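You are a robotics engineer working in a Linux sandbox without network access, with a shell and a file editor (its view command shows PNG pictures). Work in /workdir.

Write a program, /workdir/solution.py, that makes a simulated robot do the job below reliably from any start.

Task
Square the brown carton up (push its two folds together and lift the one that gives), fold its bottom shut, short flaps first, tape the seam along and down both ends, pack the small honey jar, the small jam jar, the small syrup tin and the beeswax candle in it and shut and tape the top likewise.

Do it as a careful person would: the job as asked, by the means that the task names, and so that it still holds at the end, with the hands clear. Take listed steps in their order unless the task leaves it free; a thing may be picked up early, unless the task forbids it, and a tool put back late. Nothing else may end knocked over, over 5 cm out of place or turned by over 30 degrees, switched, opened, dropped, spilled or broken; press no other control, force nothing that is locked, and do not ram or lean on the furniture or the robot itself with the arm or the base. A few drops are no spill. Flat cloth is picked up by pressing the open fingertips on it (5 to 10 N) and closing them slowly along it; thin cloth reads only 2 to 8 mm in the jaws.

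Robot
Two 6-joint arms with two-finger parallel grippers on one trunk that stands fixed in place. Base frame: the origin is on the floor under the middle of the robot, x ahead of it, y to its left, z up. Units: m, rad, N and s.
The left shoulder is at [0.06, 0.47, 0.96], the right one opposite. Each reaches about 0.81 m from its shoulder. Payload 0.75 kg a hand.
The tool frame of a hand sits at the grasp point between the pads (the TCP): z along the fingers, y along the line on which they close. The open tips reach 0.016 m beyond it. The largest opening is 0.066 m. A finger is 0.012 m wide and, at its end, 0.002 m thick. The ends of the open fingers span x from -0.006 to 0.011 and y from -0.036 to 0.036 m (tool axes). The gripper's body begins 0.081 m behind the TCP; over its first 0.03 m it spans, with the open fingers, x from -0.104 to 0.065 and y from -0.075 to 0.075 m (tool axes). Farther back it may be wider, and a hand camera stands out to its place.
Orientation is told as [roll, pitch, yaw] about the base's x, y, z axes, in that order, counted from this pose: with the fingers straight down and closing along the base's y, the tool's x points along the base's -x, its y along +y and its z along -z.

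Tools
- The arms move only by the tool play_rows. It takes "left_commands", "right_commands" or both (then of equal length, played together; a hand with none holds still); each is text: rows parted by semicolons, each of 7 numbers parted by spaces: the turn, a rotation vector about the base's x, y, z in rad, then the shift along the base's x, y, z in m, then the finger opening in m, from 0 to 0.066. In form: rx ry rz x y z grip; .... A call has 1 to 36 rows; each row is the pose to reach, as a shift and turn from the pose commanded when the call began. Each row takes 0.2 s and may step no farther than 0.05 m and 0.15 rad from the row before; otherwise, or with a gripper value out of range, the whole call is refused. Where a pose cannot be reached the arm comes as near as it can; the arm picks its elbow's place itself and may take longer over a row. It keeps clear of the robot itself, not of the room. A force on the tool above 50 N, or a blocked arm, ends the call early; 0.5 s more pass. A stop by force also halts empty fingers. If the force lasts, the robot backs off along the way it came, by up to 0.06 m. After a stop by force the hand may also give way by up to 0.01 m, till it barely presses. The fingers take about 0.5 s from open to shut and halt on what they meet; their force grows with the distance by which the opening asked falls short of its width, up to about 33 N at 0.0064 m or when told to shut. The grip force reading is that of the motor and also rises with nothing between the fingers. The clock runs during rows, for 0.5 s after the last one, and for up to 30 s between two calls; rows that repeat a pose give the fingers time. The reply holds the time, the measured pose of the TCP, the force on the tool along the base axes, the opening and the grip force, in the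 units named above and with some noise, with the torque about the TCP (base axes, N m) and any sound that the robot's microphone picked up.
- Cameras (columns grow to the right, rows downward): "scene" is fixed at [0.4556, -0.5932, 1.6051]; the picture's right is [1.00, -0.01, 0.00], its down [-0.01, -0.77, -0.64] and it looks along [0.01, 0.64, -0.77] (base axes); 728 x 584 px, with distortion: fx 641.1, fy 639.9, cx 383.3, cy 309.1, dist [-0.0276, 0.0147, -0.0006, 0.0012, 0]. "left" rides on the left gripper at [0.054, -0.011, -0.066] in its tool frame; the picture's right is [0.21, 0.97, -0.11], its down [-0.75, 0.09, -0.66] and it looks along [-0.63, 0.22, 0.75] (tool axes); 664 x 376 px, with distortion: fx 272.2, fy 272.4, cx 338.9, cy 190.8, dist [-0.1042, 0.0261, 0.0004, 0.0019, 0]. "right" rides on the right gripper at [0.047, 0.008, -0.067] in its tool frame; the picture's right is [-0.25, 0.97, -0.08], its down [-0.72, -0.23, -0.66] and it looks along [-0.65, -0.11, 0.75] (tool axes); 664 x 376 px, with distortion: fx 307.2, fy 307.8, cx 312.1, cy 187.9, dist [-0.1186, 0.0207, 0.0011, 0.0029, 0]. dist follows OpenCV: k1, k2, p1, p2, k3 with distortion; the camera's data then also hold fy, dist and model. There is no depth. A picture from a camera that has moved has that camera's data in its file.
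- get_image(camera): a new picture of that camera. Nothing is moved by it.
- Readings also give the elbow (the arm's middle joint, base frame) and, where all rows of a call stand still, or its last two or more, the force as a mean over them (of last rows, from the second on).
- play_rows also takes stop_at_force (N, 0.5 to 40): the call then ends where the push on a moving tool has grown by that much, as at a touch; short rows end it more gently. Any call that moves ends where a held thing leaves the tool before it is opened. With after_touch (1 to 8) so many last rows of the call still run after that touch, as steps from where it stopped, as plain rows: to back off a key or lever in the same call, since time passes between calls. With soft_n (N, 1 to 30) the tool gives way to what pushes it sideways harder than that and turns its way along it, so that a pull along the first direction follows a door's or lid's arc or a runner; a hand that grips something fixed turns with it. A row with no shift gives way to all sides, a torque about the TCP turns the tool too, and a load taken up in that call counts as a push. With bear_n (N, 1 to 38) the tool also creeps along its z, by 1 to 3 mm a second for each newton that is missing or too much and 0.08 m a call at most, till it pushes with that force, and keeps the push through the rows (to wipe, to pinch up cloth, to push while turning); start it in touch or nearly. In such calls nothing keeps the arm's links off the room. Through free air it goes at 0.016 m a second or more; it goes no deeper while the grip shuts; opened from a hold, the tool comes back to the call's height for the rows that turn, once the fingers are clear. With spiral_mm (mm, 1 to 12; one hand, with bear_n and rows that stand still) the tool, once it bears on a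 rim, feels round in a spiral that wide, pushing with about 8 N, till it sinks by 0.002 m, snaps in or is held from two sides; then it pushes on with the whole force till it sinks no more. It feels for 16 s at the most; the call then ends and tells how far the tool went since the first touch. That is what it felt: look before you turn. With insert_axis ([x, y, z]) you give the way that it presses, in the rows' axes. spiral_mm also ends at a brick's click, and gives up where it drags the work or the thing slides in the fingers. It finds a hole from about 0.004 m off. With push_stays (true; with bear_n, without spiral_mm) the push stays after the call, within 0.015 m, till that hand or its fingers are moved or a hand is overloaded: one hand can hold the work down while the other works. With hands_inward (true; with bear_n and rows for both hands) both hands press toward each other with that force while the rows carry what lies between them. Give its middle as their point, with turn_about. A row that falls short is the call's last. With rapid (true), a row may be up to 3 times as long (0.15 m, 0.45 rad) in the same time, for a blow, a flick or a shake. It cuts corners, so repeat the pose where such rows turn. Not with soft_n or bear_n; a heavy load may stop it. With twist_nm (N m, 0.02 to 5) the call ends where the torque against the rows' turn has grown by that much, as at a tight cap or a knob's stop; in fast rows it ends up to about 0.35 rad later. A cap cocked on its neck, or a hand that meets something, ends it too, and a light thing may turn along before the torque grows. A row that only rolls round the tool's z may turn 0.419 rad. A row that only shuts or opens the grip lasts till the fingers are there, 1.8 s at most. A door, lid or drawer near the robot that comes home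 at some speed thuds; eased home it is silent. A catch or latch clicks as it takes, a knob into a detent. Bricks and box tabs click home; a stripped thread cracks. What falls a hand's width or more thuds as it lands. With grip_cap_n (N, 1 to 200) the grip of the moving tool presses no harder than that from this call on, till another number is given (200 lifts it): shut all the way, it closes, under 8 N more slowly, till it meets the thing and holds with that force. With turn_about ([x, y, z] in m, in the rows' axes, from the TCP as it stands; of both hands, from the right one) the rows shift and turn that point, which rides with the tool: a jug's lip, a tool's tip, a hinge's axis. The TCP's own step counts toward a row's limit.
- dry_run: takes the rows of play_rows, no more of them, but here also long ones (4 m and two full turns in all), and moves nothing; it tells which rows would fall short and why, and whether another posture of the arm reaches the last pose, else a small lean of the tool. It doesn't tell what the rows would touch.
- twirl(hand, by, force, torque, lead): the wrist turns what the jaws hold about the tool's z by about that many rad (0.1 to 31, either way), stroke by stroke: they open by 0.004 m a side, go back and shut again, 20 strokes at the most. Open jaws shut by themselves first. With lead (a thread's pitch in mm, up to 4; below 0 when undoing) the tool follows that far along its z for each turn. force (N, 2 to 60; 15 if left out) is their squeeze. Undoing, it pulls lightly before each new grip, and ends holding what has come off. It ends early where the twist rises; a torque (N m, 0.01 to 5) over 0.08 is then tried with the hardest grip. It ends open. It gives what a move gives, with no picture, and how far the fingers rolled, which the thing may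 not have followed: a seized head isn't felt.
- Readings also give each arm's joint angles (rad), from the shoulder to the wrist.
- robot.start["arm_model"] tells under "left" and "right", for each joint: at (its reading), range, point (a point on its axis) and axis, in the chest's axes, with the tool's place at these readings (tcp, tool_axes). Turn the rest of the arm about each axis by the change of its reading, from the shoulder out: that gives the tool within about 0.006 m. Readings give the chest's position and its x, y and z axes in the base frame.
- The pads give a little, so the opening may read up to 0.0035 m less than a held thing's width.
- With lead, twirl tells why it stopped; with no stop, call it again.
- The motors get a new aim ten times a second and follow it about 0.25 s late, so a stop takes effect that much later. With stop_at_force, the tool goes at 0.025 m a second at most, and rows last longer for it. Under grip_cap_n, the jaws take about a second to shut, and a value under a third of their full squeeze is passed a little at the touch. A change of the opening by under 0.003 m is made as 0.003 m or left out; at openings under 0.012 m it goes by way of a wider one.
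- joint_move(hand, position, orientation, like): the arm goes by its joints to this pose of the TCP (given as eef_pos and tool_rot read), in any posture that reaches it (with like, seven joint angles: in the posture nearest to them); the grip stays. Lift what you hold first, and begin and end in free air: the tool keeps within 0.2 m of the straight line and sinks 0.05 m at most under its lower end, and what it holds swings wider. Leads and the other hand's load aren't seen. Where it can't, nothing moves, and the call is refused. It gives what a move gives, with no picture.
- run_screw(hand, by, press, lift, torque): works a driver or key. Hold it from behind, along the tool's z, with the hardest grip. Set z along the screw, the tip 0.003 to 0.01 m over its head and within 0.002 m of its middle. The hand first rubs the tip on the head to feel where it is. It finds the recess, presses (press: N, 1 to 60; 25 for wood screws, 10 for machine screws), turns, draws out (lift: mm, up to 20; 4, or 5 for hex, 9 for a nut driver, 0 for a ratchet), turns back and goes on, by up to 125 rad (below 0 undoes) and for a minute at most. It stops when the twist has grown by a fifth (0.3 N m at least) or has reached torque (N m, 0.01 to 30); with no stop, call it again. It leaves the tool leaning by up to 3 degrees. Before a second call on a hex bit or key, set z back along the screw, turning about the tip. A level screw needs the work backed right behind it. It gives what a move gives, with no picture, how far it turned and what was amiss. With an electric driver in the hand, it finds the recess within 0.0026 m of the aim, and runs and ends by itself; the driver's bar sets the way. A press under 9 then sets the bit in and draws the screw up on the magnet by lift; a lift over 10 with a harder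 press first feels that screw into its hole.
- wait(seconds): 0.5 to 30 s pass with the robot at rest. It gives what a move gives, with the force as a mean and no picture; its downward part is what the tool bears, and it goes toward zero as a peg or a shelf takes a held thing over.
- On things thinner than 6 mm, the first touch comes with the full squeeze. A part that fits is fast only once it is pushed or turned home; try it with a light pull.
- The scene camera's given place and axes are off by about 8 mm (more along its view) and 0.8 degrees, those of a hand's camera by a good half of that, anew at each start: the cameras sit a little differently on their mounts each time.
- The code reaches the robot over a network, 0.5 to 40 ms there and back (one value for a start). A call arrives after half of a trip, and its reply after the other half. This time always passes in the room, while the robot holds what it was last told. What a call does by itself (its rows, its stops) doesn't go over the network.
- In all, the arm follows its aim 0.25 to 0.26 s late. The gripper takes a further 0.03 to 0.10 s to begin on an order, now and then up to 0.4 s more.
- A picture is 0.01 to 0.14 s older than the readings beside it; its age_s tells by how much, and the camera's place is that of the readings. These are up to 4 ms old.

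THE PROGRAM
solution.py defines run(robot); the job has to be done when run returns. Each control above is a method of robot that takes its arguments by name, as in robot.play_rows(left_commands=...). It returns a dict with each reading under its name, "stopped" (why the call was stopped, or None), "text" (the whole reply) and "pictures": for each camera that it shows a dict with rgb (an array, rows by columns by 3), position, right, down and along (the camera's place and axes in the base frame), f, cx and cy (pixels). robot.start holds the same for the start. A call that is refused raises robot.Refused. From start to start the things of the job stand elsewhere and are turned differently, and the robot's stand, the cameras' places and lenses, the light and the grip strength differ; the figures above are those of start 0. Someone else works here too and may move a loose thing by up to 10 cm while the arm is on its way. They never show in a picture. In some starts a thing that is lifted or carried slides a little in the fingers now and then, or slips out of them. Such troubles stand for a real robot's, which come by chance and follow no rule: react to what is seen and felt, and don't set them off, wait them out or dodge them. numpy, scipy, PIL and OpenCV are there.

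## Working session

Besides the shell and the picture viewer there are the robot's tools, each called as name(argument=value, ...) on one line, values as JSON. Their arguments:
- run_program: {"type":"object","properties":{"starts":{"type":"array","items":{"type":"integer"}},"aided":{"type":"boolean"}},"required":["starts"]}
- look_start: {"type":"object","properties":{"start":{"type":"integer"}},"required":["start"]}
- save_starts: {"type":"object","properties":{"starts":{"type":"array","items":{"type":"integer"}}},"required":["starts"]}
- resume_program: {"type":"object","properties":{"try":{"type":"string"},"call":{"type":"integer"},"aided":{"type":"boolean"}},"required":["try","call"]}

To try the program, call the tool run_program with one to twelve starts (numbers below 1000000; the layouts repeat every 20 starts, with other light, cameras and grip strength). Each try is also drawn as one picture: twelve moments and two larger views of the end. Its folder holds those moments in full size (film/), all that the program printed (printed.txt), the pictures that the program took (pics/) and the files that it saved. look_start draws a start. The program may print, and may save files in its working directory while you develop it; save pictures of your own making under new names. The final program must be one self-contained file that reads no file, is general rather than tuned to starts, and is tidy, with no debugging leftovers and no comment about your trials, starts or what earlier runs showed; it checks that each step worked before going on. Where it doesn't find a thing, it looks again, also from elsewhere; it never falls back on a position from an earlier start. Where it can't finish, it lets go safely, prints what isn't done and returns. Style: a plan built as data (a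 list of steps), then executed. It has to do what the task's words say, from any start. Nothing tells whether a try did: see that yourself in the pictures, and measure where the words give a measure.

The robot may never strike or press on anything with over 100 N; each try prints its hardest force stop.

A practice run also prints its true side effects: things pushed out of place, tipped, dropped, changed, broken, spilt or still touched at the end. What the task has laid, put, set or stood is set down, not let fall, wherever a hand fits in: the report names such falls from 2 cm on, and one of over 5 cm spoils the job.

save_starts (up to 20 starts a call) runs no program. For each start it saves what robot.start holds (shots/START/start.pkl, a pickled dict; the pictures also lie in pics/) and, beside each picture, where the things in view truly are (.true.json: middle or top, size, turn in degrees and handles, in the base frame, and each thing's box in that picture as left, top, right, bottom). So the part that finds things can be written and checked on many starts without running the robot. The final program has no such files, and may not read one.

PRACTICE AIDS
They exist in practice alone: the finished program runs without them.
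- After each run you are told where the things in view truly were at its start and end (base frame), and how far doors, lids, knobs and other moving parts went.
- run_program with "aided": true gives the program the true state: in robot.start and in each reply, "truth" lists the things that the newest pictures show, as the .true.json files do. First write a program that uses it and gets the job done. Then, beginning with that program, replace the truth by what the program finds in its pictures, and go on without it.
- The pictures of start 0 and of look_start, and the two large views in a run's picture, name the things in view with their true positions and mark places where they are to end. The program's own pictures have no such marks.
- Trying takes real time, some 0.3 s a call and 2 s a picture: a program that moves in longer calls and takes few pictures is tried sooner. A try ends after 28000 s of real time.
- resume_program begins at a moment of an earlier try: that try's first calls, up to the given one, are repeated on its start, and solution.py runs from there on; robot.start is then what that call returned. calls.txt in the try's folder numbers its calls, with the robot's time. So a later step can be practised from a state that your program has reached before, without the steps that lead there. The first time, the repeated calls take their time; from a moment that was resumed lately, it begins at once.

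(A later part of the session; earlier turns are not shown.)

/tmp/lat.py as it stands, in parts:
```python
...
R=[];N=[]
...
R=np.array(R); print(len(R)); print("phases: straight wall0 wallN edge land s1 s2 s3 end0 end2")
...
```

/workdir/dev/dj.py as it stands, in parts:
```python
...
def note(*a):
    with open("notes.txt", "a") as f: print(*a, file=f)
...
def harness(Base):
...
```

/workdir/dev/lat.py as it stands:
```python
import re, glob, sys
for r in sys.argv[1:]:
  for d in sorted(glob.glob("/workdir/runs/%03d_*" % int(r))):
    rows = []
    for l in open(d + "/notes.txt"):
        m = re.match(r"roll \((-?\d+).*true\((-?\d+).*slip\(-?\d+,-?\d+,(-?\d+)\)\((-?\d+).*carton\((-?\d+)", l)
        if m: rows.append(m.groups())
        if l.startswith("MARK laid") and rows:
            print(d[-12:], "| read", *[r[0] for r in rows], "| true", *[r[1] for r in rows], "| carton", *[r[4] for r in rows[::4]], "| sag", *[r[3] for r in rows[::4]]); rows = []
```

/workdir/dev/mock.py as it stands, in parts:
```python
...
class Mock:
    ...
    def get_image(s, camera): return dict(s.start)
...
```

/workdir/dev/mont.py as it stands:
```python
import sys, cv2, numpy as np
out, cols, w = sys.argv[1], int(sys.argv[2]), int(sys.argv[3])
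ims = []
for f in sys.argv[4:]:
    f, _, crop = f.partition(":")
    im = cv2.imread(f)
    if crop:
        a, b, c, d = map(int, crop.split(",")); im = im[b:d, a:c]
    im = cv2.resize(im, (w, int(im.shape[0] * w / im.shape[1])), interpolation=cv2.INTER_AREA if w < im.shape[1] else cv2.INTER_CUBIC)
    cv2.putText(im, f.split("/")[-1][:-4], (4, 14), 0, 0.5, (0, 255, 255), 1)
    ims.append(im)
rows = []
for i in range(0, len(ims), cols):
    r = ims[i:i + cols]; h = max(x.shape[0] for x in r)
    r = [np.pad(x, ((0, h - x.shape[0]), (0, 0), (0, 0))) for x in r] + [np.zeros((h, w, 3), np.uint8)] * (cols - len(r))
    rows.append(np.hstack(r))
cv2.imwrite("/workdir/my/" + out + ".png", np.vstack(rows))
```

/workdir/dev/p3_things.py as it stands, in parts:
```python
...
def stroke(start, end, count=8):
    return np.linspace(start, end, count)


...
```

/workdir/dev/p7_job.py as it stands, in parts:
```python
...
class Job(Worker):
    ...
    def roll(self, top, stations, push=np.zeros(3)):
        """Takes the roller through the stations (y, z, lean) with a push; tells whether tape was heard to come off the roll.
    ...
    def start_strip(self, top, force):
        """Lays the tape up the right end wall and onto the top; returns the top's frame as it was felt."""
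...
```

```bash
cd /workdir/dev; sed -n '1,/def lift_gun/p' p7_job.py
```

```text
# ---------------------------------------------------------------- the job

# Where the carton is worked on: the azimuth of its seam, and the y and the least x of its middle.
MIDWAY, ACROSS, ASLANT, DRAWN_IN = (90, 0.0, 0.41), (90, -0.04, 0.41), (133, -0.07, 0.41), (128, -0.08, 0.35)
# The posture in which the right wrist bends through to its other side, with the gun hanging nose down.
GUN_UP = vec(0.0, -0.05, 1.85, 0, 0.3, -0.5)
GUN_READY = GUN_UP * (1, 1, 1, 1, -1, 1)
# Stations of the gun's roller: y along the seam, z over the top, and by how many degrees the handle leads.
WALL = HALF_LENGTH + 0.014
BESIDE_WALL = (-WALL - 0.03, -0.036, -50)
ROUND_EDGE = [(-WALL - 0.012, 0.016, -45), (-WALL + 0.003, 0.038, -20), (-0.107, 0.036, 0)]
# Places in the carton that the left short flap passes when it is folded in.
SLOTS = ((0.034, -0.07), (-0.03, -0.052), (0.036, 0.003), (-0.034, 0.011))


def path_of(arm, beats):
    return [point for beat in beats.values() for point in beat.get(arm, ())]


def apart(frame, other):
    """How far the carton's ends move from one frame to the other."""
    return max(norm(frame @ end - other @ end) for end in (Y * HALF_LENGTH, Y * -HALF_LENGTH))


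def standing(frame, shear=0.0, on_flaps=True):
    carton = Carton(np.r_[frame.p, rad(heading(frame.R[:, 0]))])
    carton.shear[0], carton.on_flaps = rad(shear), on_flaps
    return carton


class Job(Worker):

    def __init__(self, robot):
        super().__init__(robot)
        self.packed, self.give, self.tape_aim = {}, 0.0, 0.0
        self.views, self.inspected = [], None

    def workplace(self, azimuth, y, least_x=0.41):
        """A frame on the table for the carton, its seam at this azimuth, as near to the robot as the table's edge allows."""
        for x in np.arange(least_x, 0.53, 0.005):
            frame = Pose((x, y, self.level), spin(Z, azimuth - 90))
            if self.table.distance(frame @ ring(0.095, -0.1)).max() < 0:
                break
        return frame

    def squaring(self, x, stop_turn=0, pry_turn=0, pry_tilt=32):
        """The moves that open the flat carton out; x is where along the folds the hands work."""
        left, right = self.arms
        frame = self.flat.frame @ Pose(X * x)

        def stop(y, z):
            return frame @ Pose((0, y, z), aim(-90 + stop_turn, 42, -90))

        def pry(y, z, angle=0):
            tilt = np.interp(angle, (55, 116), (32, pry_tilt))
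            return frame @ Pose((0, y, z), aim(90 + pry_turn, tilt, 90)) @ Pose(Y * OPEN / 2)

        def lift(*stages):
            return [pry(-0.12 - radius * math.cos(rad(angle)), CARD + radius * math.sin(rad(angle)), angle) for angle, radius in stages]

        return {"ready": {left: [(stop(0.13, 0.03), 0.0)], right: [(pry(-0.303, 0.03), OPEN)]},
                "down": {left: [stop(0.13, 0.001)], right: [pry(-0.303, 0.01)]},
                "touch": {left: [stop(0.122, 0.001)], right: [pry(-0.289, 0.01)]},
                "crack": {left: [stop(0.122, 0.001)], right: lift((8, 0.169), (16, 0.169), (24, 0.169))},
                "lift": {left: [stop(0.123, 0.001)], right: lift((40, 0.169), (55, 0.169))},
                "erect": {left: [stop(0.125, 0.001)], right: lift((70, 0.16), (82, 0.159), (96, 0.158))},
                "give way": {left: [stop(0.155, 0.04), (stop(0.27, 0.12), OPEN)]},
                "overbend": {right: lift((106, 0.157), (116, 0.157), (125, 0.159), *[(131, 0.161)] * 3,
                                         (122, 0.17), (109, 0.176), (96, 0.18), (88, 0.21))}}

    def crack_open(self, beats, force):
        """Pushes the folds together at the level of their creases and lifts the right one, if it gives."""
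        left, right = self.arms

        def squeeze(beat, push):
            inward = {left: -self.flat.frame.R[:, 1], right: unit(beat[left][-1].p - beat[right][-1] @ (Y * -OPEN / 2))}
            self.go({arm: [arm.pressing(pose, (inward[arm] - Z * 0.18) * push) + Z * trims[arm] for pose in path + path[-1:]]
                     for arm, path in beat.items()}, step=0.007); self.say("touch", F=self.flat.frame)
            return ((left.pose.p - right.pose @ (Y * -OPEN / 2)) @ self.flat.frame.R)[1:]

        trims = {left: 0, right: 0}
        squeeze(beats["down"], 0)
        for share in (0.25, 0.5, 0.75, 1):
            squeeze({arm: [beats["down"][arm][0].blend(beats["touch"][arm][0], share)] for arm in self.arms}, 0)
            for arm in self.arms:
                trims[arm] += 0.6 * (beats["touch"][arm][0].p[2] - arm.pose.p[2])
        squeeze(beats["touch"], 4)
        span = norm(squeeze(beats["touch"], force))
        if abs(span - 0.411) > 0.01:
            raise Trouble("a hand has missed its fold")
        given = span - norm(squeeze(beats["crack"], force)); note("span %.4f given %.4f" % (span, given))
        if given < 0.003:
            squeeze(beats["touch"], 7)
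            squeeze(beats["down"], 0)
            raise Trouble("the fold does not give")
        if given > 0.022 or abs(norm(squeeze(beats["lift"], 7) - (0.24, 0)) - 0.171) > 0.009:
            raise Trouble("a hand has slipped off its fold")

    def square_up(self):
        left, right = self.arms
        if self.attempt:
            views, self.carton = self.look("scene"), None
            for arm, place in itertools.product(self.arms, (*HIGH_LOOKS[:3], REST)):
                self.travel(arm, mirrored(arm, *place), OPEN)
                views += self.look(arm)
            self.find_flat(views, 100)
        x, *pry = self.easiest(right, lambda x, *pry: path_of(right, self.squaring(x, 0, *pry)),
                               variants((0, -0.025, 0.025), (0, 12, -12, 24, -24), (32, 45, 58)))
        stop = self.easiest(left, lambda *stop: path_of(left, self.squaring(x, *stop)), variants((0, 12, -12, 24, 36)))
        beats = self.squaring(x, *stop, *pry)
        self.make_room({arm: path_of(arm, beats) for arm in self.arms},
                       np.c_[self.flat.frame @ stroke((-0.12, 0.12, 0.02), (0.12, 0.12, 0.02), 16), [0.02] * 16])
        self.mark("parked")
        for arm, [(pose, opening)] in beats["ready"].items():
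            self.travel(arm, pose, opening)
        self.crack_open(beats, (16 + 2 * self.attempt) * self.firmness)
        flat, self.flat.place = self.flat.frame, None
        for name, beat in list(beats.items())[5:]:
            self.go(beat, step=0.03 if name == "give way" else 0.014); self.say(name, F=flat)
        self.carton = standing(flat @ Pose(Y * -0.049), -25)
        self.carton.lying = True

    def working_room(self):
        """Balls that cover the table where the carton is worked on."""
        spots = lattice(np.linspace(-0.07, 0.07, 4), np.linspace(-0.17, 0.17, 8), [0.04]).reshape(-1, 3)
        frames = [self.workplace(*place) for place in stroke(MIDWAY, ASLANT, 3)]
        return np.vstack([np.c_[frame @ spots, np.full(len(spots), 0.045)] for frame in frames]
                         + [self.sweep(arm, path)[1] for arm, path in self.flipping(frames[0], frames[0]).items()])

    def make_room(self, paths, *more):
        """Sets aside what stands in the way of the hands' paths, of more balls or of later work."""
        wanted = np.vstack([self.sweep(arm, path)[1] for arm, path in paths.items()] + [self.working_room(), *more])
        for item in self.in_the_way(wanted):
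            if item is not self.gun:
                self.set_aside(item, wanted)

    def track(self, views):
        """Fits the model of the carton to the views; tells whether they show it."""
        fit, carton = fit_carton(self.carton, views, 4)
        if fit < 0.6 or apart(carton.frame, self.carton.frame) > 0.035:
            fit, carton = max((fit, carton), fit_carton(self.carton, views, 11), key=lambda result: result[0])
        if fit > 0.48:
            self.carton = carton
        note("fit %.2f" % fit)
        return fit > 0.48

    def inspect(self, *arms):
        """Looks at the carton, each hand toward its own end wall, and brings the model of it up to date."""
        if self.inspected == self.reply["clock"]:
            return
        target, self.views = self.carton.frame @ (Z * 0.015), []
        for distance, spread, pitch in ((0.38, 38, 45), (0.43, 55, 60)):
            for arm in arms or self.arms:
                inward = heading(self.carton.frame.R[:, 1] * -arm.side)
                azimuth = np.clip(heading(target - arm.shoulder), inward - spread, inward + spread)
                self.views += self.look_at(arm, target, distance, azimuth, pitch)
            self.views += self.look("scene")
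            if self.track(self.views):
                self.inspected = self.reply["clock"]
                return
        raise Trouble("the carton is not to be seen as it should be")

    def expect(self, shear, *flaps):
        """Checks that the carton is no more out of square than that, and that each flap's angle is within its range."""
        self.inspect(*(arm for arm in self.arms if not arm.has_card))
        if abs(deg(self.carton.shear[0])) > shear:
            raise Trouble("the carton is not square")
        for name, angle, (low, high) in zip(("far", "left", "near", "right"), np.degrees(self.carton.flaps), flaps):
            if not low <= angle <= high:
                raise Trouble(f"the {name} flap stands at {angle:.0f} degrees")

    def work(self, paths, step=0.012):
        """Goes along the paths at a pace fit for touching things."""
        self.go({arm: path + path[-1:] for arm, path in paths.items()}, step=step, turn=0.1); self.peek()

    def pinch(self, arm, pose, opening, *then):
        self.travel(arm, backed(pose, 0.05), opening)
        self.go({arm: [pose, pose, *then] + [0.0] * 4}, step=0.015); self.say("pinch %.4f" % arm.width, [arm], F=self.carton.frame)
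        if not arm.has_card:
            raise Trouble("the fingers missed the flap")

    def let_go(self, arm):
        self.go({arm: [0.03] * 3 + [backed(arm.goal, 0.05)]}, step=0.02)

    def stand_up(self):
        """Takes the lying carton by its upper bottom flap and tips it onto its top flaps; the hand keeps hold of it."""
        self.inspect()
        right, lying = self.right, self.carton
        foot = lying.hinge(2)[0] - Z * (2 * HALF_HEIGHT + FLAP)

        def tipping(tilt, y, azimuth):
            grip = Pose(lying.on_flap(0, 0, FLAP - 0.028, 0, -0.04) - foot, aim(90, tilt))
            start = Pose(lying.frame @ foot, lying.foot.R)
            end = self.workplace(azimuth, y) @ Pose(foot * (1, 1, 0) - lying.skew)
            path = [start.blend(end, share) @ Pose(Z * lift, spin(Y, angle - 90)) @ grip for angle, share, lift in
                    ((20, 0, 0), (35, 0.2, 0.02), (50, 0.55, 0.02), (65, 0.9, 0.015), (75, 1.05, 0.008), (83, 1.03, 0.002), (90, 1, 0))]
            astride = Pose(lying.frame @ (grip.p + foot), path[0].R)
            return [backed(astride, 0.05), astride, *path, backed(path[-1], 0.05)]

        tilt, y, azimuth = self.easiest(right, tipping, variants((20, 10, 30, 0), (-0.04, -0.06, -0.09, -0.12), (100, 90)))
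        _, astride, raised, *path, _ = tipping(tilt, y, azimuth)
        self.pinch(right, astride, OPEN, 0.016, 0.016, raised)
        self.carton = standing(self.workplace(azimuth, y) @ Pose(lying.skew * -0.65), deg(lying.shear[0]) * 0.65)
        try:
            self.work({right: path})
            self.inspect(self.left)
        except Trouble:
            self.carton = lying
            raise

    def bending(self, arm, side, path, extra=0.0):
        """Aims that move the fingertips along the path over a flap with the push that its crease takes."""
        frame = self.carton.frame
        return [arm.pressing(pose, frame.R @ self.carton.resistance(side, frame.inv() @ pose.p, extra)) for pose in path]

    def against(self, arm, hold, side, path):
        """Aims that keep the pinching hand at its hold while the other one bends a flap along the path."""
        frame = self.carton.frame
        return [arm.pressing(hold, frame.R @ self.carton.resistance(side, frame.inv() @ pose.p) * (-0.7, -0.7, 0)) for pose in path]

    def carry(self, paths, opening, force, carton):
        """Clamps the carton between both hands at the paths' second poses and lets go of it at their last but one."""
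        self.make_room(paths)
        for arm, path in paths.items():
            self.travel(arm, path[0], opening)
        self.settle({arm: path[0] for arm, path in paths.items()}, 0.003, 1)
        pushes = [unit(b.p - a.p) * force for a, b in zip(paths[self.left], paths[self.right])][1:]
        self.work({arm: [path[1], arm.pressing(path[1], pushes[0] * arm.side)] for arm, path in paths.items()})
        self.carton = carton
        self.work({arm: [arm.pressing(pose, push * arm.side) for pose, push in zip(path[1:-1], pushes)] for arm, path in paths.items()})
        self.go({arm: path[-2:] for arm, path in paths.items()}, step=0.01)

    def slide(self, target):
        """With a hand at each end wall, turns the carton like the target frame and then pushes it there along its seam."""
        start, paths = self.carton.foot, {}
        height = self.carton.top.p[2] - self.level - 0.028
        frames = [start.blend(Pose(start.p, target.R), share) for share in np.linspace(0, 1, 5)] + [target]
        for arm in self.arms:
            def sliding(tilt, lean):
                hand = spin(-Y, lean) @ aim(-90 * arm.side, tilt)
                return [frame @ Pose((0, arm.side * (HALF_LENGTH + off), height), hand)
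                        for frame, off in ((start, 0.03), *((frame, 0.006) for frame in frames), (target, 0.03))]

            paths[arm] = sliding(*self.easiest(arm, sliding, variants((50, 41, 32), (0, 15, -15, 30))))
        self.carry(paths, OPEN, 3 * len(self.packed), self.carton.moved(target))

    def drag(self, target, again):
        """Draws the carton over the table to the target frame by a long flap; the fuller it is, the more it trails the hand.

        The nearer hand is preferred, and when it is done again, the one whose end has stayed behind.
        """
        def preference(arm):
            end = Y * HALF_LENGTH * arm.side
            return -norm(start @ end - goal @ end) if again else norm(arm.shoulder - start.p)

        carton, start, goal = self.carton, self.carton.frame, self.carton.moved(target).frame
        shares = np.linspace(0, 1 + 0.005 * len(self.packed) / max(apart(start, goal), 0.06), 6)
        for arm, side in itertools.product(sorted(self.arms, key=preference), (2, 0)):
            def dragging(tilt, roll):
                path = [start.blend(goal, share) @ carton.grip(side, deg(carton.flaps[side]), arm.side, tilt, roll) for share in (*shares, 1)]
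                return [backed(path[0], 0.05), *path, backed(path[-1], 0.05)]

            others = [solid for number, solid in enumerate(carton.solids()) if number != 4 + side]
            choices = [choice for choice in variants((30, 40, 20, 50, 60), (0, 180)) if gap(hand_balls(dragging(*choice)[1], 0.03), others) > 0]
            with contextlib.suppress(Trouble):
                _, *path, _ = dragging(*self.easiest(arm, dragging, choices))
                break
        else:
            raise Trouble("no hand can draw the carton to its workplace")
        self.pinch(arm, path[0], 0.03); note("easiest", "packing - drag d")
        self.carton = carton.moved(target)
        self.work({arm: path}, step=0.01)
        self.let_go(arm)

    def bring(self, station, leeway):
        """Makes sure that the carton stands near enough to a workplace. Drawn along its seam it might tip, so that way it is slid."""
        target = self.workplace(*station)
        for again in range(4):
            self.inspect()
            way = apart(self.carton.foot, target)
            if way < leeway + 0.003 * again:
                return
            if abs((target.inv() @ self.carton.foot.p)[1]) > 0.8 * way:
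                self.slide(target)
            else:
                self.drag(target, again)
        raise Trouble("the carton does not stay at its workplace")

    def fold_first(self):
        """With the right hand holding the far flap, pushes the carton square and folds the left short flap so far in that it stays down."""
        left, right = self.arms
        if not right.has_card:
            self.bring(ACROSS, 0.03)

            def gripped(tilt):
                pose = self.carton.frame @ self.carton.grip(0, deg(self.carton.flaps[0]), -1, tilt)
                return [backed(pose, 0.05), pose]

            self.pinch(right, gripped(*self.easiest(right, gripped, variants((20, 30, 40, 48))))[1], 0.05)
        self.inspect(left)
        clearance = 0.03 + HALF_WIDTH * abs(math.tan(self.carton.shear[0]))
        carton = standing(self.carton.foot @ Pose(self.carton.skew), 0, self.carton.on_flaps)
        carton.flaps, hold = self.carton.flaps, right.goal

        def push(angle, off=0.003):
            reach, tilt, x = (np.interp(angle, (22, 60, 92, 112, 145), values) for values in
                              ((0.066, 0.066, 0.06, 0.046, 0.038), (52, 52, 62, 48, 21), (0.032, 0.028, 0.028, 0.01, 0.002)))
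            return carton.frame @ Pose(carton.on_flap(1, angle, reach, off, -x), aim(-90, tilt))

        self.travel(left, push(0, clearance), OPEN)
        self.carton = carton
        self.work({left: [push(0)]})
        for angles, opening, extra in (((15, 30), OPEN, 0), ((45, 60, 75, 90), 0.056, 0), ((105, 120, 133, 145), 0.05, 0), ((145,), 0.05, 0.15)):
            path = [push(angle) for angle in angles]
            self.work({left: [(pose, opening) for pose in self.bending(left, 1, path, extra)], right: self.against(right, hold, 1, path)}, step=0.01)
        self.work({left: [push(120), push(90), push(80, 0.04)], right: [hold]}, step=0.02)
        carton.flaps[1] = rad(84)
        self.let_go(right)

    def fold_long(self):
        """The left hand turns the far flap over the short ones, which the right hand presses down by turns; then the near flap follows."""
        left, right = self.arms
        self.bring(ACROSS, 0.05); self.mark("across")
        carton = self.carton
        frame = carton.frame

        def gripped(tilt, *angles):
            return [frame @ carton.grip(0, angle, 1, tilt, 180) for angle in angles or (0, 25, 50, 74)]

        def short(side, angle, reach, x=0.013):
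            return frame @ Pose(carton.on_flap(side, angle, reach, 0.003) + X * x, spin(X, 16) @ spin(-Y, 15) @ aim(-25, 0))

        def far(turn, tilt):
            return [frame @ Pose(carton.on_flap(0, angle, 0.045, off, -0.02), aim(turn, tilt)) for angle, off in ((72, 0.05), (72, 0.003), (90, 0.003))]

        def near(turn, tilt):
            return [frame @ Pose(carton.on_flap(2, angle, np.interp(angle, (45, 90), (0.068, 0.052)), 0.003), aim(turn, tilt))
                    for angle in np.linspace(deg(carton.flaps[2]) - 15, 90, 8)]

        tilt, = self.easiest(left, gripped, variants((62, 70, 55)))
        hold, = gripped(tilt, deg(carton.flaps[0]))
        self.pinch(left, hold, 0.04)
        first, *path = [short(3, angle, np.interp(angle, (30, 70), (0.056, 0.066)), 0.045) for angle in np.linspace(deg(carton.flaps[3]) - 30, 96, 7)]
        self.travel(right, first, 0.0)
        path.append(short(3, 96, 0.06))
        self.work({right: self.bending(right, 3, path), left: self.against(left, hold, 3, path)})
        self.work({left: gripped(tilt, 12, 24)})
        for side, angle in ((1, 40), (3, 52)):
            self.work({right: [short(4 - side, 55, 0.072), short(side, 55, 0.072), right.pressing(short(side, 92, 0.072), Z * -4)]})
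            self.work({left: gripped(tilt, angle - 7, angle)})
        self.go({right: [backed(short(3, 92, 0.072), 0.11)]})
        self.work({left: gripped(tilt, 60, 74)})
        carton.flaps[[0, 1, 3]] = np.radians([72, 88, 88])
        over, *flat = far(*self.easiest(right, far, variants((103, 90, 115), (38, 45, 30))))
        self.travel(right, over)
        self.work({right: [flat[0], right.pressing(flat[0], Z * -5)]})
        self.work({left: [(*gripped(tilt, 70), 0.012)] * 2 + [backed(*gripped(tilt, 70), 0.06)]}, step=0.015)
        self.work({right: [right.pressing(flat[1], Z * -22 * self.firmness)]})
        carton.flaps[[0, 1, 3]] = rad(90)
        first, *path = near(*self.easiest(left, near, variants((-40, -25, -55), (36, 28, 20))))
        self.travel(left, first, 0.0)
        self.work({left: self.bending(left, 2, path[:3])})
        self.work({left: self.bending(left, 2, path[3:]) + [left.pressing(path[-1], Z * -9)]})
        self.go({left: [path[-1] + Z * 0.085], right: [flat[1], flat[1] + Z * 0.085]}, step=0.015)
        carton.flaps[:] = np.radians([50, 87, 50, 87]); self.peek("folded")

    # ------------------------------------------------------------ taping

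    def lift_gun(self):
```

```bash
cd /workdir/dev; sed -n '/def turn_over/,$p' p7_job.py; cat p8_plan.py; sed -n '/^class Thing/,/^class Gun/p' p3_things.py
```

```text
    def turn_over(self):
        """Brings the carton to where both hands can clamp it, and rolls it onto its taped bottom."""
        place = self.workplace(*MIDWAY)
        self.inspect()
        if apart(self.carton.foot, place) > 0.04:
            self.slide(place)
            self.inspect(); self.mark("across")
        self.carry(self.flipping(self.carton.foot, place), 0.05, 10, standing(place, 0, False))

    def flare(self):
        """Bends both long flaps a little outward, so that a hand passes between them."""
        self.bring(ACROSS, 0.06)
        carton, paths = self.carton, {}
        for arm, side in zip(self.arms, (2, 0)):
            def flaring(tilt, turn):
                stages = [(angle, 0.066) for angle in (deg(carton.flaps[side]) + 22, -10, -36, -36, 5)] + [(10, 0.11)]
                return [carton.frame @ Pose(carton.on_flap(side, *stage, -0.004), aim(turn - 90 * arm.side, tilt)) for stage in stages]

            paths[arm] = flaring(*self.easiest(arm, flaring, variants((38, 30, 44), (0, -15, -30))))
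            self.travel(arm, paths[arm][0], 0.0)
        self.work(paths)
        carton.flaps[LONG_FLAPS] = rad(-11)

    def packing(self, item, limit=4.0):
        """A grasp of the item, and a frame in a free slot at which that hand can set it down."""
        floor = self.carton.frame @ Pose(Z * (1.5 * CARD - HALF_HEIGHT))
        walls = self.carton.solids()
        others = [part.solid(floor @ place) for other, place in self.packed.items() for part in other.parts]
        slots = [slot for slot in SLOTS[:2 if len(self.packed) < 2 else 4] if all(norm(place.p[:2] - slot) > 0.03 for place in self.packed.values())]
        kinds = {(arm, *grip.R[2].round(2), width): (cost, arm, grip, width) for cost, arm, grip, width in self.grasps(item)[::-1]}
        options = []
        for (cost, arm, grip, width), slot, azimuth in itertools.product(kinds.values(), slots, range(0, 360, 15)):
            place = Pose((*slot, 0), spin(Z, azimuth - heading(grip.R[:, 2])))
            pose = floor @ place @ grip
            slack = min(ease(arm, pose + Z * rise) for rise in (0, 0.1, 0.21))
            if slack > 0.04 and gap(carried(item.balls, floor @ place), others) > 0:
                balls = np.vstack([hand_balls(pose + Z * rise, width + 0.008) for rise in np.arange(0, 0.1, 0.015)])
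                strain = arm.strain(arm.joints(pose + Z * 0.21))
                tightness = (200 * max(0, 0.016 - gap(balls, walls)) + 30 * max(0, 0.005 - gap(balls, others))
                             + 3 * max(0, strain - 8.1))
                if tightness < limit:
                    options.append((cost + tightness + max(0, 0.3 - slack), arm, grip, width, floor, place))
        if not options:
            raise Trouble(f"no hand gets the {item.name} into the carton")
        return min(options, key=lambda option: option[0])[1:]

    def shift_for(self, plan, side):
        """Leaves the carton where it is or draws it to where the plan works out, toward that side if it can; tells whether it does."""
        here = self.carton.place
        for y in (None, *vec(0.06, 0.09, 0.02, -0.02, -0.06, -0.09) * side):
            station = (90, y) if y else None
            if station:
                self.carton.place = np.r_[self.workplace(*station).p, 0]
            try:
                plan()
            except Trouble:
                continue
            finally:
                self.carton.place = here
            if station:
                self.bring(station, 0.02)
            return True
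        return False

    def pack(self, item):
        if item in self.packed:
            return
        side = np.sign(item.place[1])
        self.inspect()
        if not any(self.shift_for(lambda: self.packing(item, limit), side) for limit in (1.2, 2.2)):
            wanted = np.c_[[self.workplace(90, 0.09 * side).p, item.frame.p], (0.15, 0.02)]
            self.shift_for(lambda: self.parking(item, wanted), -side)
            self.set_aside(item, wanted)
            self.shift_for(lambda: self.packing(item, 2.2), side)
        arm, _, _, floor, place = self.pick(item, lambda: self.packing(item))
        pose = floor @ place @ self.held[arm][1].inv()
        if ease(arm, arm.goal + Z * 0.05) > 0.02:
            self.go({arm: [arm.goal + Z * 0.05]}, step=0.01)
        self.travel(self.other(arm), mirrored(self.other(arm), *REST))
        self.travel(arm, pose + Z * 0.21)
        self.go({arm: [pose + Z * 0.09] * 2}, step=0.02)
        self.settle({arm: pose + Z * 0.09}, 0.002, 2)
        self.put(arm, floor @ place)
        self.packed[item], item.home, item.place = place, item.frame, None
        self.release(arm); self.mark("put")
        self.go({arm: [pose + Z * 0.18]})

    def check_packed(self, item):
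        """Checks that the spot where the item was felt to stand lies between the carton's walls as they are now seen."""
        self.inspect()
        if np.any(np.abs(self.carton.frame.inv() @ item.home.p)[:2] > (HALF_WIDTH, HALF_LENGTH)):
            item.place = np.r_[item.home.p[:2], self.level, 0]
            del self.packed[item]
            raise Trouble(f"the {item.name} is not in the carton")

    def back_off(self, arm):
        """Takes all push off the hand, lets go of card, and draws the hand back or up from what it touches."""
        def room(shift):
            return [gap(hand_balls(arm.pose + shift * share, arm.width), self.obstacles()) for share in (0, 0.25, 0.5, 0.75, 1)]

        self.go({arm: [arm.pose] + [0.03] * 3 * arm.has_card})
        shift = max(arm.pose.R[:, 2] * -0.045 + Z * 0.01, Z * 0.05, key=lambda shift: sum(room(shift)))
        if room(shift)[0] < 0.01:
            self.go({arm: [arm.pose + shift]}, step=0.015)

    def clear_hands(self):
        """Sets down what the hands hold, looks for what they have lost and brings them to rest."""
        lost = {arm: self.held[arm] for arm in self.emptied()}
        for arm, (thing, held, _) in lost.items():
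            thing.place = np.r_[(arm.pose @ held).p[:2], self.level, 0]
            self.empty(arm)
        for arm in self.arms:
            with contextlib.suppress(Trouble):
                self.back_off(arm)
            if arm is self.right:
                self.return_gun()
            if arm in self.held:
                self.set_down(arm, self.held[arm][0].home)
            if arm in lost:
                thing = lost[arm][0]
                self.seek(thing, arm)
                thing.is_astray = apart(thing.frame, thing.home) > 0.035
            self.travel(arm, mirrored(arm, *REST), OPEN)


# ---------------------------------------------------------------- the plan

Step = collections.namedtuple("Step", "name act check", defaults=(None,))
TRIES = 5
# Ranges of a flap's angle.
UP, OUT, HALF_DOWN, DOWN_IN = (-45, 30), (-45, 3), (32, 100), (68, 140)


def make_plan(job):
    def shutting(face):
        return [Step(f"fold the {face}'s first short flap", job.fold_first, partial(job.expect, 6, UP, DOWN_IN, UP)),
                Step(f"fold the {face}'s other flaps", job.fold_long, partial(job.expect, 6, HALF_DOWN, DOWN_IN, HALF_DOWN, DOWN_IN)),
                Step(f"tape the {face}", job.tape, job.check_tape)]

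    return [Step("find the carton, the things and the tape gun", job.survey),
            Step("square the carton up", job.square_up, partial(job.expect, 60)),
            Step("stand the carton bottom up", job.stand_up, partial(job.expect, 50)),
            *shutting("bottom"),
            Step("turn the carton over", job.turn_over, partial(job.expect, 8, UP, UP, UP, UP)),
            Step("bend the top's long flaps out", job.flare, partial(job.expect, 8, OUT, UP, OUT, UP)),
            *(Step(f"pack the {item.name}", partial(job.pack, item), partial(job.check_packed, item)) for item in job.items),
            *shutting("top"),
            Step("take the hands clear", job.clear_hands)]


def succeeds(job, name, *actions):
    """Runs the actions till one of them fails, and tells what went wrong."""
    try:
        for action in filter(None, actions):
            action()
    except (Trouble, job.robot.Refused, ValueError) as trouble:
        print(f"Could not {name}: {trouble}"); note("TROUBLE", name, [f.lineno for f in traceback.extract_tb(trouble.__traceback__)][1:-1], str(trouble)[:90])
        return False
    return True


def carry_out(job, step):
    job.firmness = 1.0
    for job.attempt in range(TRIES):
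        if succeeds(job, step.name, step.act, step.check):
            return True
        if not any(succeeds(job, "take the hands clear", job.clear_hands) for _ in range(3)):
            break
    return False


def run(robot):
    job = Job(robot)
    undone = list(itertools.dropwhile(partial(carry_out, job), make_plan(job)))
    print("Not done: " + "; ".join(step.name for step in undone) if undone else "The job is done.")
class Thing:
    """Something that stands on the table. Probes (colour, weight, points) find it; its parts' edges place it exactly."""

    least_score, is_astray = 0.6, False

    def __init__(self, name, probes, parts=(), yaws=range(1), rim=None):
        self.name, self.probes, self.parts, self.yaws, self.rim = name, probes, parts, yaws, rim
        self.place = self.home = None

    @property
    def frame(self):
        return table_frame(self.place)

    def solids(self):
        return [] if self.place is None else [part.solid(self.frame) for part in self.parts]


class Leaflet(Thing):
    """The leaning board; its place is the middle of its lower edge."""

    def solids(self):
        if self.place is None:
            return []
        return [Solid(self.frame @ Pose(R=spin(Y, 36)) @ Pose((0.05, 0, 0.165)), (0.05, 0.22, 0.165))]


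class Item(Thing):
    """Something to pack. Its first part is its body; the rim is that of the part which shows most from above."""

    weight, vantages = 1.3, [Pose(Z * -0.08)]

    def __init__(self, name, colour, top_weight, parts, yaws=range(1), rim=0):
        probes = [(colour, 0.4, ring(0.018, 0.03)), (colour, top_weight, ring(0.014, 0.062)), (colour, -0.3, ring(0.045, 0.03))]
        super().__init__(name, probes, parts, yaws, parts[rim])
        size, self.height = parts[0].size, parts[-1].high
        self.is_round, self.least_score = len(size) == 1, 0.48 if top_weight < 0 else 0.66
        self.balls = vec(*((side * (size[0] - size[-1]) * 0.6, 0, z, size[-1] / 2)
                           for side in (-1, 1) for z in (size[-1] / 2, self.height - size[-1] / 2)))

    def grips(self):
        """Ways to hold it: the fingertips' pose in its frame, its width there, and a cost."""
        turns = range(0, 360, 15 if self.is_round else 90)
        return [(Pose(Z * (self.rim.high - 0.01), aim(turn, tilt, roll)) @ TIP, self.parts[0].size[0 if turn % 180 else -1],
                 abs(tilt - 15) / 100 + roll / 1000 + 0.1 * (turn % 180 and not self.is_round))
                for turn in turns for tilt in (5, 15, 22, 30, 42, 54, 66) for roll in (0, 180) if tilt < 60 or not roll]


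class Gun(Thing):
```

```bash
cd /workdir/dev; cat > x1.py <<'E'
def run(robot):
    j = harness(Job)(robot); s = j
    for c in ("scene", "right"): s.robot.get_image(camera=c)
    T = s.robot.T
    if "right wall" not in T:
        l, b = (np.array(T[n + " wall"]["centre"]) for n in ("left", "back")); f = np.array(T["brown carton"]["centre"]); T["right wall"] = dict(centre=f + b - l)
    top = s.carton.top
    top = s.start_strip(top, 6.5)
    s.robot.get_image(camera="left")
    s.roll(top, [(-0.107, 0.03, 0)])
    for s.tape_aim in (0.02, 0.016, 0.013, 0.010, 0.007, 0.0, -0.012, -0.016, -0.02, -0.024):
        note("aim", s.tape_aim)
        s.roll(top, [(-0.107, 0.03, 0)])
        s.roll(top, [(-0.107, 0.012, 0)], Z * -8)
        s.roll(top, stroke((-0.107, 0.012, 0), (-0.04, 0.012, 0), 3), Z * -8)
        s.roll(top, [(-0.04, 0.03, 0)])
        for c in ("scene", "left"): s.robot.get_image(camera=c)
E
./mkx x1.py
```

```text
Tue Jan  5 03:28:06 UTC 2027
```

resume_program(try="119_start843", call=172, aided=true)

```text
start 843: the program ran to its end; ended at 465 s after 74 calls; force stops 0; side effects: gift carton back bottom is still touched; gift carton front bottom is still touched; gift tape gun is still touched; picture: runs/122_start843/film.png
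truly, at the start (base frame, m): brown carton middle [0.443, 0.155, 0.739], turned -91.0 degrees; small honey jar middle [0.548, -0.183, 0.772], turned 129.0 degrees; brown carton inside top [0.398, 0.155, 0.826], turned -91.0 degrees; small jam jar middle [0.333, 0.387, 0.769], turned -74.0 degrees; small syrup tin middle [0.559, 0.342, 0.773], turned 150.0 degrees; beeswax candle middle [0.485, -0.194, 0.767], turned 71.0 degrees; brown carton back bottom flap middle [0.346, -0.014, 0.749], turned to 0.0 degrees (shut 90.0, open 0.0); brown carton back wall middle [0.44, -0.015, 0.749], turned to 178.0 degrees (shut 90.0, open 0.0); brown carton back top flap middle [0.534, -0.017, 0.749], turned to 0.0 degrees (shut 90.0, open 0.0); brown carton front bottom flap middle [0.349, 0.156, 0.739], turned to 0.0 degrees (shut 90.0, open 0.0); brown carton left bottom flap middle [0.353, 0.191, 0.746], turned to 0.0 degrees (shut 90.0, open 0.0); brown carton left wall middle [0.443, 0.19, 0.746], turned to 2.0 degrees (shut 90.0, open 0.0); brown carton front top flap middle [0.537, 0.153, 0.739], turned to 0.0 degrees (shut 90.0, open 0.0); brown carton left top flap middle [0.533, 0.188, 0.746], turned to 0.0 degrees (shut 90.0, open 0.0); red tape gun middle [0.58, -0.313, 0.767], turned 22.0 degrees
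truly, at the end (base frame, m): brown carton middle [0.339, -0.125, 0.874], turned -47.0 degrees; brown carton inside top [0.402, -0.065, 0.919], turned -47.0 degrees; small jam jar middle [0.333, 0.387, 0.769], turned -74.0 degrees; small syrup tin middle [0.559, 0.342, 0.773], turned 150.0 degrees; beeswax candle middle [0.45, -0.467, 0.767], turned 71.0 degrees; brown carton front bottom flap middle [0.37, -0.095, 0.924], turned to 90.3 degrees (shut 90.0, open 0.0); brown carton left bottom flap middle [0.349, -0.011, 0.921], turned to 90.3 degrees (shut 90.0, open 0.0); brown carton back bottom flap middle [0.438, -0.04, 0.924], turned to 90.3 degrees (shut 90.0, open 0.0); red tape gun middle [0.447, -0.151, 1.103], turned 68.0 degrees; brown carton left wall middle [0.32, 0.021, 0.874], turned to 87.8 degrees (shut 90.0, open 0.0); brown carton back wall middle [0.469, -0.01, 0.874], turned to 92.2 degrees (shut 90.0, open 0.0); brown carton left top flap middle [0.321, 0.021, 0.784], turned to 1.2 degrees (shut 90.0, open 0.0); brown carton front top flap middle [0.338, -0.125, 0.78], turned to -0.4 degrees (shut 90.0, open 0.0); brown carton back top flap middle [0.468, -0.01, 0.78], turned to 0.9 degrees (shut 90.0, open 0.0); carton leaflet middle [0.781, 0.127, 0.87], turned -77.0 degrees
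truly, parts that move: brown carton back bottom flap turns from 90 (shut) to 0 (open) degrees: 0 at the start, 0 to 90.3 on the way, 90.3 at the end; brown carton back wall turns from 90 (shut) to 0 (open) degrees: 178 at the start, 92.2 to 178 on the way, 92.2 at the end; brown carton back top flap turns from 90 (shut) to 0 (open) degrees: 0 at the start, 0 to 0.9 on the way, 0.9 at the end; brown carton front bottom flap turns from 90 (shut) to 0 (open) degrees: 0 at the start, 0 to 90.3 on the way, 90.3 at the end; brown carton left bottom flap turns from 90 (shut) to 0 (open) degrees: 0 at the start, 0 to 90.3 on the way, 90.3 at the end; brown carton left wall turns from 90 (shut) to 0 (open) degrees: 2 at the start, 2 to 87.8 on the way, 87.8 at the end; brown carton front top flap turns from 90 (shut) to 0 (open) degrees: 0 at the start, -0.4 to 0 on the way, -0.4 at the end; brown carton left top flap turns from 90 (shut) to 0 (open) degrees: 0 at the start, 0 to 1.2 on the way, 1.2 at the end
resumed 119_start843 start 0.0003
```

```bash
cd /workdir; sed 's/ carton([^)]*)//; s/^roll //' runs/122_start843/notes.txt | grep -v -E "^\([-0-9]+,[-0-9]+,(2[6-9]|3[0-4])\)" | cut -c1-130; ls runs/122_start843/pics/*png | sed 's/.*\///' | tr '\n' ' '
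```

```text
TEXT 3 heard: rip
(4,-131,-40) F(10,-11,-9) true(-3,-137,-46) slip(4,1,6)(0,1) g0
(4,-130,-26) F(-1,-3,-12) true(-2,-136,-33) slip(3,1,6)(0,1) g0
TEXT 5 heard: rip
(4,-129,-25) F(7,-10,-10) true(-4,-137,-35) slip(3,2,6)(-1,2) g0
(4,-130,-17) F(0,-5,-12) true(-1,-137,-22) slip(3,1,6)(0,1) g2
(5,-131,-19) F(-1,-4,-11) true(-2,-136,-20) slip(3,0,6)(0,0) g5
(5,-131,-16) F(0,-5,-11) true(-2,-137,-20) slip(3,1,6)(0,1) g7
(6,-131,-16) F(0,-4,-11) true(0,-136,-19) slip(3,1,6)(0,0) g9
TEXT 10 heard: rip
(5,-121,13) F(2,-4,-10) true(0,-127,10) slip(2,1,6)(0,0) g10
(7,-105,36) F(12,-3,-4) true(24,-111,35) slip(1,1,0)(7,1) g0
(5,-109,15) F(2,-1,12) true(20,-114,14) slip(1,1,1)(6,1) g0
aim 0.02
(20,-108,12) F(4,-1,10) true(35,-109,15) slip(-3,0,1)(6,0) g0
(17,-44,11) F(9,-2,3) true(32,-47,15) slip(-3,0,1)(6,0) g0
aim 0.016
(16,-109,12) F(3,-1,10) true(31,-112,14) slip(-2,0,1)(6,0) g0
(13,-43,11) F(10,-3,2) true(27,-45,14) slip(-2,0,1)(6,0) g0
aim 0.013
(13,-110,11) F(1,-1,8) true(25,-113,14) slip(-2,0,1)(5,0) g0
(9,-44,10) F(10,-2,2) true(20,-44,14) slip(-2,-1,2)(5,0) g0
aim 0.01
(9,-110,11) F(1,-1,9) true(19,-110,14) slip(-2,0,2)(5,0) g0
(6,-42,11) F(9,-2,3) true(16,-43,14) slip(-3,0,3)(5,0) g0
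aim 0.007
(6,-111,11) F(2,0,9) true(14,-111,14) slip(-3,0,2)(4,0) g0
TEXT 41 heard: rip, rip
(3,-44,10) F(10,-2,2) true(10,-44,14) slip(-3,-1,3)(4,-1) g0
aim 0.0
TEXT 46 heard: snap, rip
(-1,-109,10) F(3,-1,10) true(4,-108,14) slip(-2,-1,3)(3,-1) g0
TEXT 47 heard: rip, rip
(-5,-44,10) F(8,-2,2) true(3,-43,14) slip(-3,-1,3)(4,-1) g0
aim -0.012
TEXT 52 heard: snap, rip
(-13,-110,10) F(2,0,9) true(-8,-110,14) slip(-3,-1,3)(3,0) g0
TEXT 53 heard: rip, rip
(-15,-44,10) F(8,-2,5) true(-10,-45,13) slip(-3,0,4)(3,0) g0
aim -0.016
(-18,-110,10) F(2,0,10) true(-15,-110,14) slip(-3,-1,4)(2,0) g0
(-20,-44,10) F(9,-4,3) true(-16,-43,14) slip(-3,-1,4)(3,-1) g0
aim -0.02
(-22,-108,10) F(2,-1,7) true(-20,-109,13) slip(-2,0,4)(2,0) g0
(-25,-43,9) F(9,-2,2) true(-25,-43,13) slip(-4,-1,5)(2,0) g0
aim -0.024
(-26,-110,10) F(5,-2,9) true(-25,-110,13) slip(-3,-1,5)(2,0) g0
(-28,-45,9) F(8,-2,2) true(-28,-45,13) slip(-4,0,5)(1,0) g0
205_scene.png 206_right.png 218_left.png 224_scene.png 225_left.png 230_scene.png 231_left.png 236_scene.png 237_left.png 242_scene.png 243_left.png 248_scene.png 249_left.png 254_scene.png 255_left.png 260_scene.png 261_left.png 266_scene.png 267_left.png 272_scene.png 273_left.png 278_scene.png 279_left.png 
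```

```bash
cd /workdir/dev; P=../runs/122_start843/pics; python3 mont.py a 3 640 $P/218_left.png $P/249_left.png $P/261_left.png $P/205_scene.png $P/248_scene.png $P/206_right.png; grep -E "^R (9|1[0-2]) " ../runs/122_start843/trace.txt; ls ../runs/122_start843/film
```

```text
R 9 (627,-262,1013) (6,-7,-1) q(15,46,180,-95,-92,168) (-1,1,-1,1,0,-4) F(2,-3,-11) w0.0240/20
R 10 (627,-263,1030) (5,-4,1) q(15,43,179,-98,-90,176) (-1,1,-1,1,0,1) F(4,-2,-10) w0.0242/20
R 11 (520,-154,1157) (1,2,0) q(53,1,191,-71,-43,60) (0,1,-1,0,0,1) F(11,6,-4) w0.0220/20
R 12 (521,-155,1111) (-2,1,26) q(53,6,197,-64,-47,49) (0,-2,-2,2,-2,0) F(2,1,12) w0.0218/20
00_349s.png
01_352s.png
02_371s.png
03_391s.png
04_400s.png
05_410s.png
06_419s.png
07_428s.png
08_438s.png
09_456s.png
10_465s.png
11_465s.png
```

View /workdir/my/a.png

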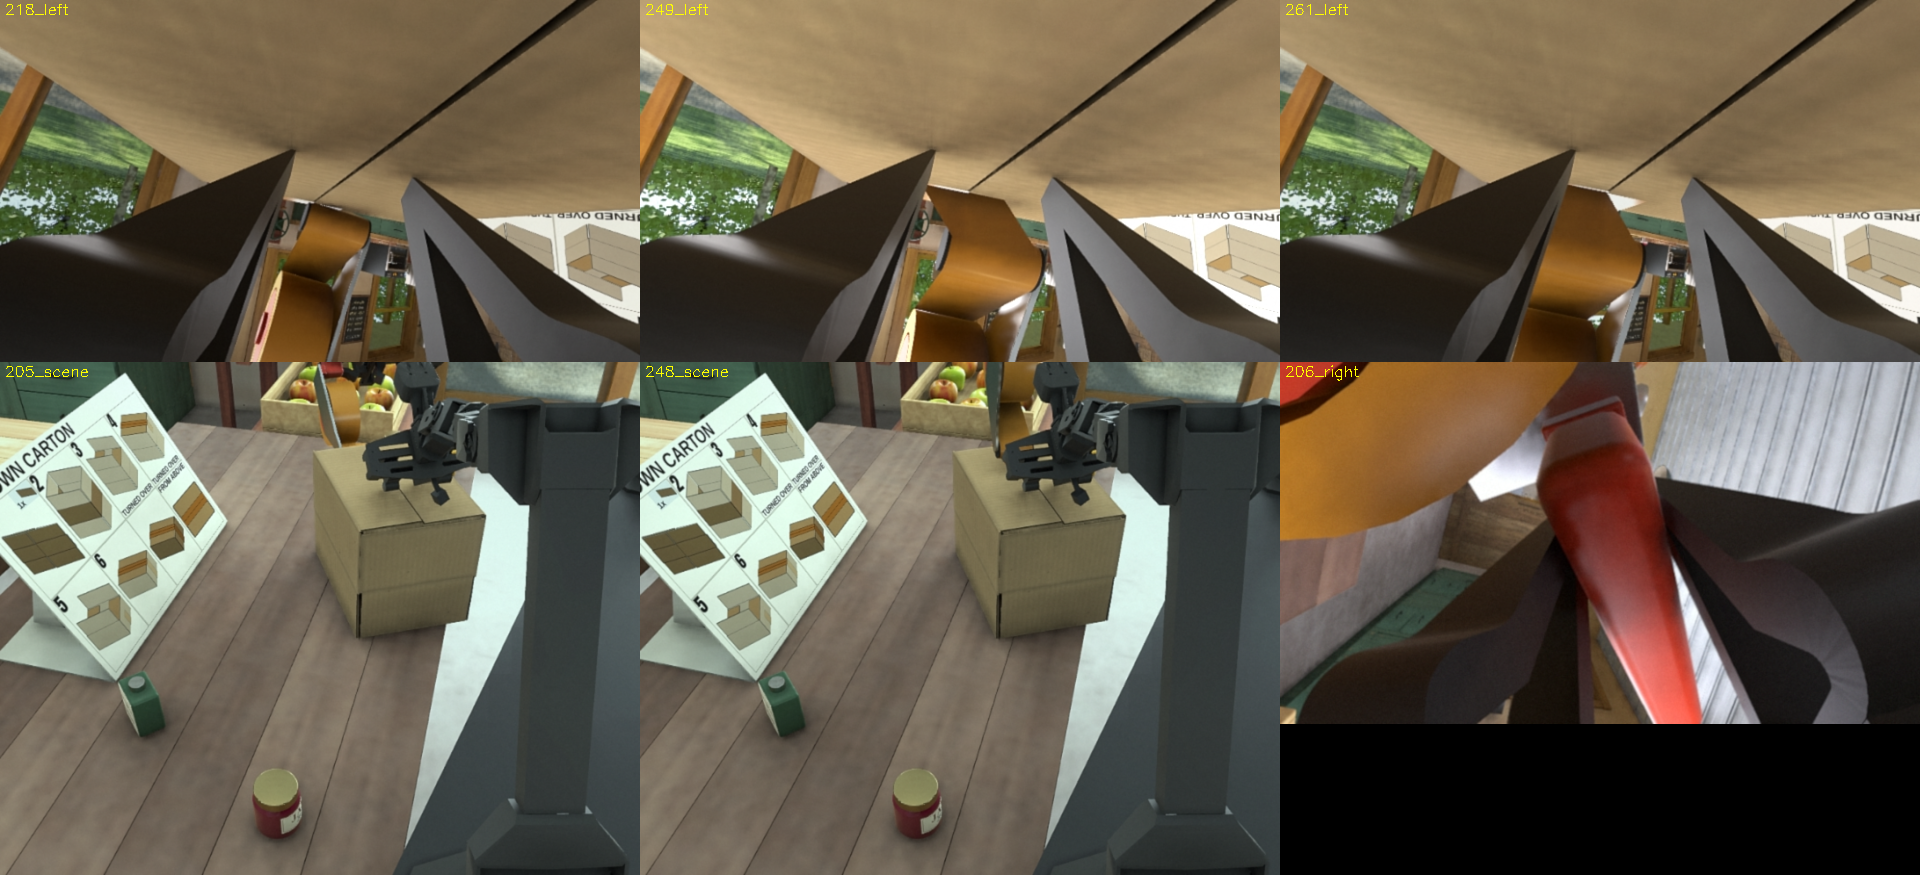

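```bash
cd /workdir; cat >> /tmp/lat.py <<'E'
print()
o=np.argsort(-(R[:,3,3]-R[:,2,3]))
for i in list(o[:12])+list(o[-3:]): print(N[i],"x",R[i,:,1],"pitch",R[i,:,3],"give",R[i,2,5],"slipz",R[i,1,2])
print(np.corrcoef(R[:,:,1].T).round(2)[[1,4,5,6,8]])
print(np.corrcoef(R[:,3,3]-R[:,2,3],R[:,2,5])[0,1], np.corrcoef(R[:,3,3]-R[:,2,3],R[:,1,2])[0,1])
E
python3 /tmp/lat.py | tail -22 | sed 's/  */ /g'
```

```text
107_start714/ x [ 4 -5 -4 7 5 -1 2 4 7 5] pitch [-2 -2 -3 1 0 0 0 0 2 1] give 0 slipz 1
104_start500/ x [ 4 0 3 19 14 10 7 5 11 11] pitch [-1 -1 1 4 2 2 1 0 2 1] give 12 slipz 1
106_start603/ x [ 4 -2 -3 8 3 -1 1 1 1 -4] pitch [-1 0 -1 2 1 1 1 0 1 -1] give 0 slipz 4
104_start518/ x [-2 -6 -4 13 9 4 1 2 2 3] pitch [-2 -2 -1 2 1 1 0 0 0 0] give 7 slipz 4
104_start518/ x [-1 -7 -3 5 2 -2 1 3 -1 0] pitch [-2 -2 -1 1 0 0 0 -1 -1 -1] give 7 slipz 3
104_start518/ x [ 0 -6 -3 11 7 2 0 0 1 1] pitch [-1 -2 0 2 2 1 0 0 0 0] give 8 slipz 3
104_start510/ x [ 1 -3 0 7 1 0 5 3 9 10] pitch [-2 -1 -1 1 0 0 0 0 1 1] give 18 slipz 1
104_start500/ x [ 4 2 5 15 11 7 9 12 8 8] pitch [-1 -1 0 2 2 2 1 0 0 0] give 16 slipz -1
106_start600/ x [ 4 -2 0 10 6 -2 2 3 -2 1] pitch [-1 -1 0 2 1 0 -1 -1 -1 0] give 10 slipz 3
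106_start506/ x [ 8 0 -1 10 4 4 4 5 5 6] pitch [ 0 -1 -1 1 0 0 0 0 0 0] give 4 slipz 2
107_start710/ x [ 4 0 -2 7 0 -1 2 1 0 0] pitch [-1 -1 -1 1 0 0 0 0 -1 -1] give 8 slipz 1
107_start705/ x [ 9 0 0 11 7 5 7 8 10 9] pitch [0 0 0 2 0 1 1 1 2 1] give 0 slipz 0
104_start513/ x [ 9 1 -1 2 0 -3 2 2 1 2] pitch [ 0 -1 0 -1 -1 0 0 -1 -1 0] give 0 slipz 1
107_start711/ x [ 5 -3 -4 4 -1 -1 -2 -3 0 -2] pitch [-1 -1 -1 -2 -2 -2 -1 -2 -1 -2] give 0 slipz 0
106_start612/ x [ 5 0 0 5 0 -1 1 1 3 0] pitch [ 0 -1 0 -1 -2 -1 -1 -1 -1 -1] give 0 slipz 1
[[0.6 1. 0.8 0.3 0.4 0.3 0.3 0.3 0.1 0.1]
 [0.2 0.4 0.5 0.9 1. 0.8 0.7 0.7 0.7 0.6]
 [0.3 0.3 0.4 0.9 0.8 1. 0.8 0.8 0.8 0.8]
 [0.3 0.3 0.5 0.8 0.7 0.8 1. 0.9 0.9 0.8]
 [0.2 0.1 0.3 0.8 0.7 0.8 0.9 0.8 1. 0.9]]
0.39682584036090346 0.21824495602093189
```

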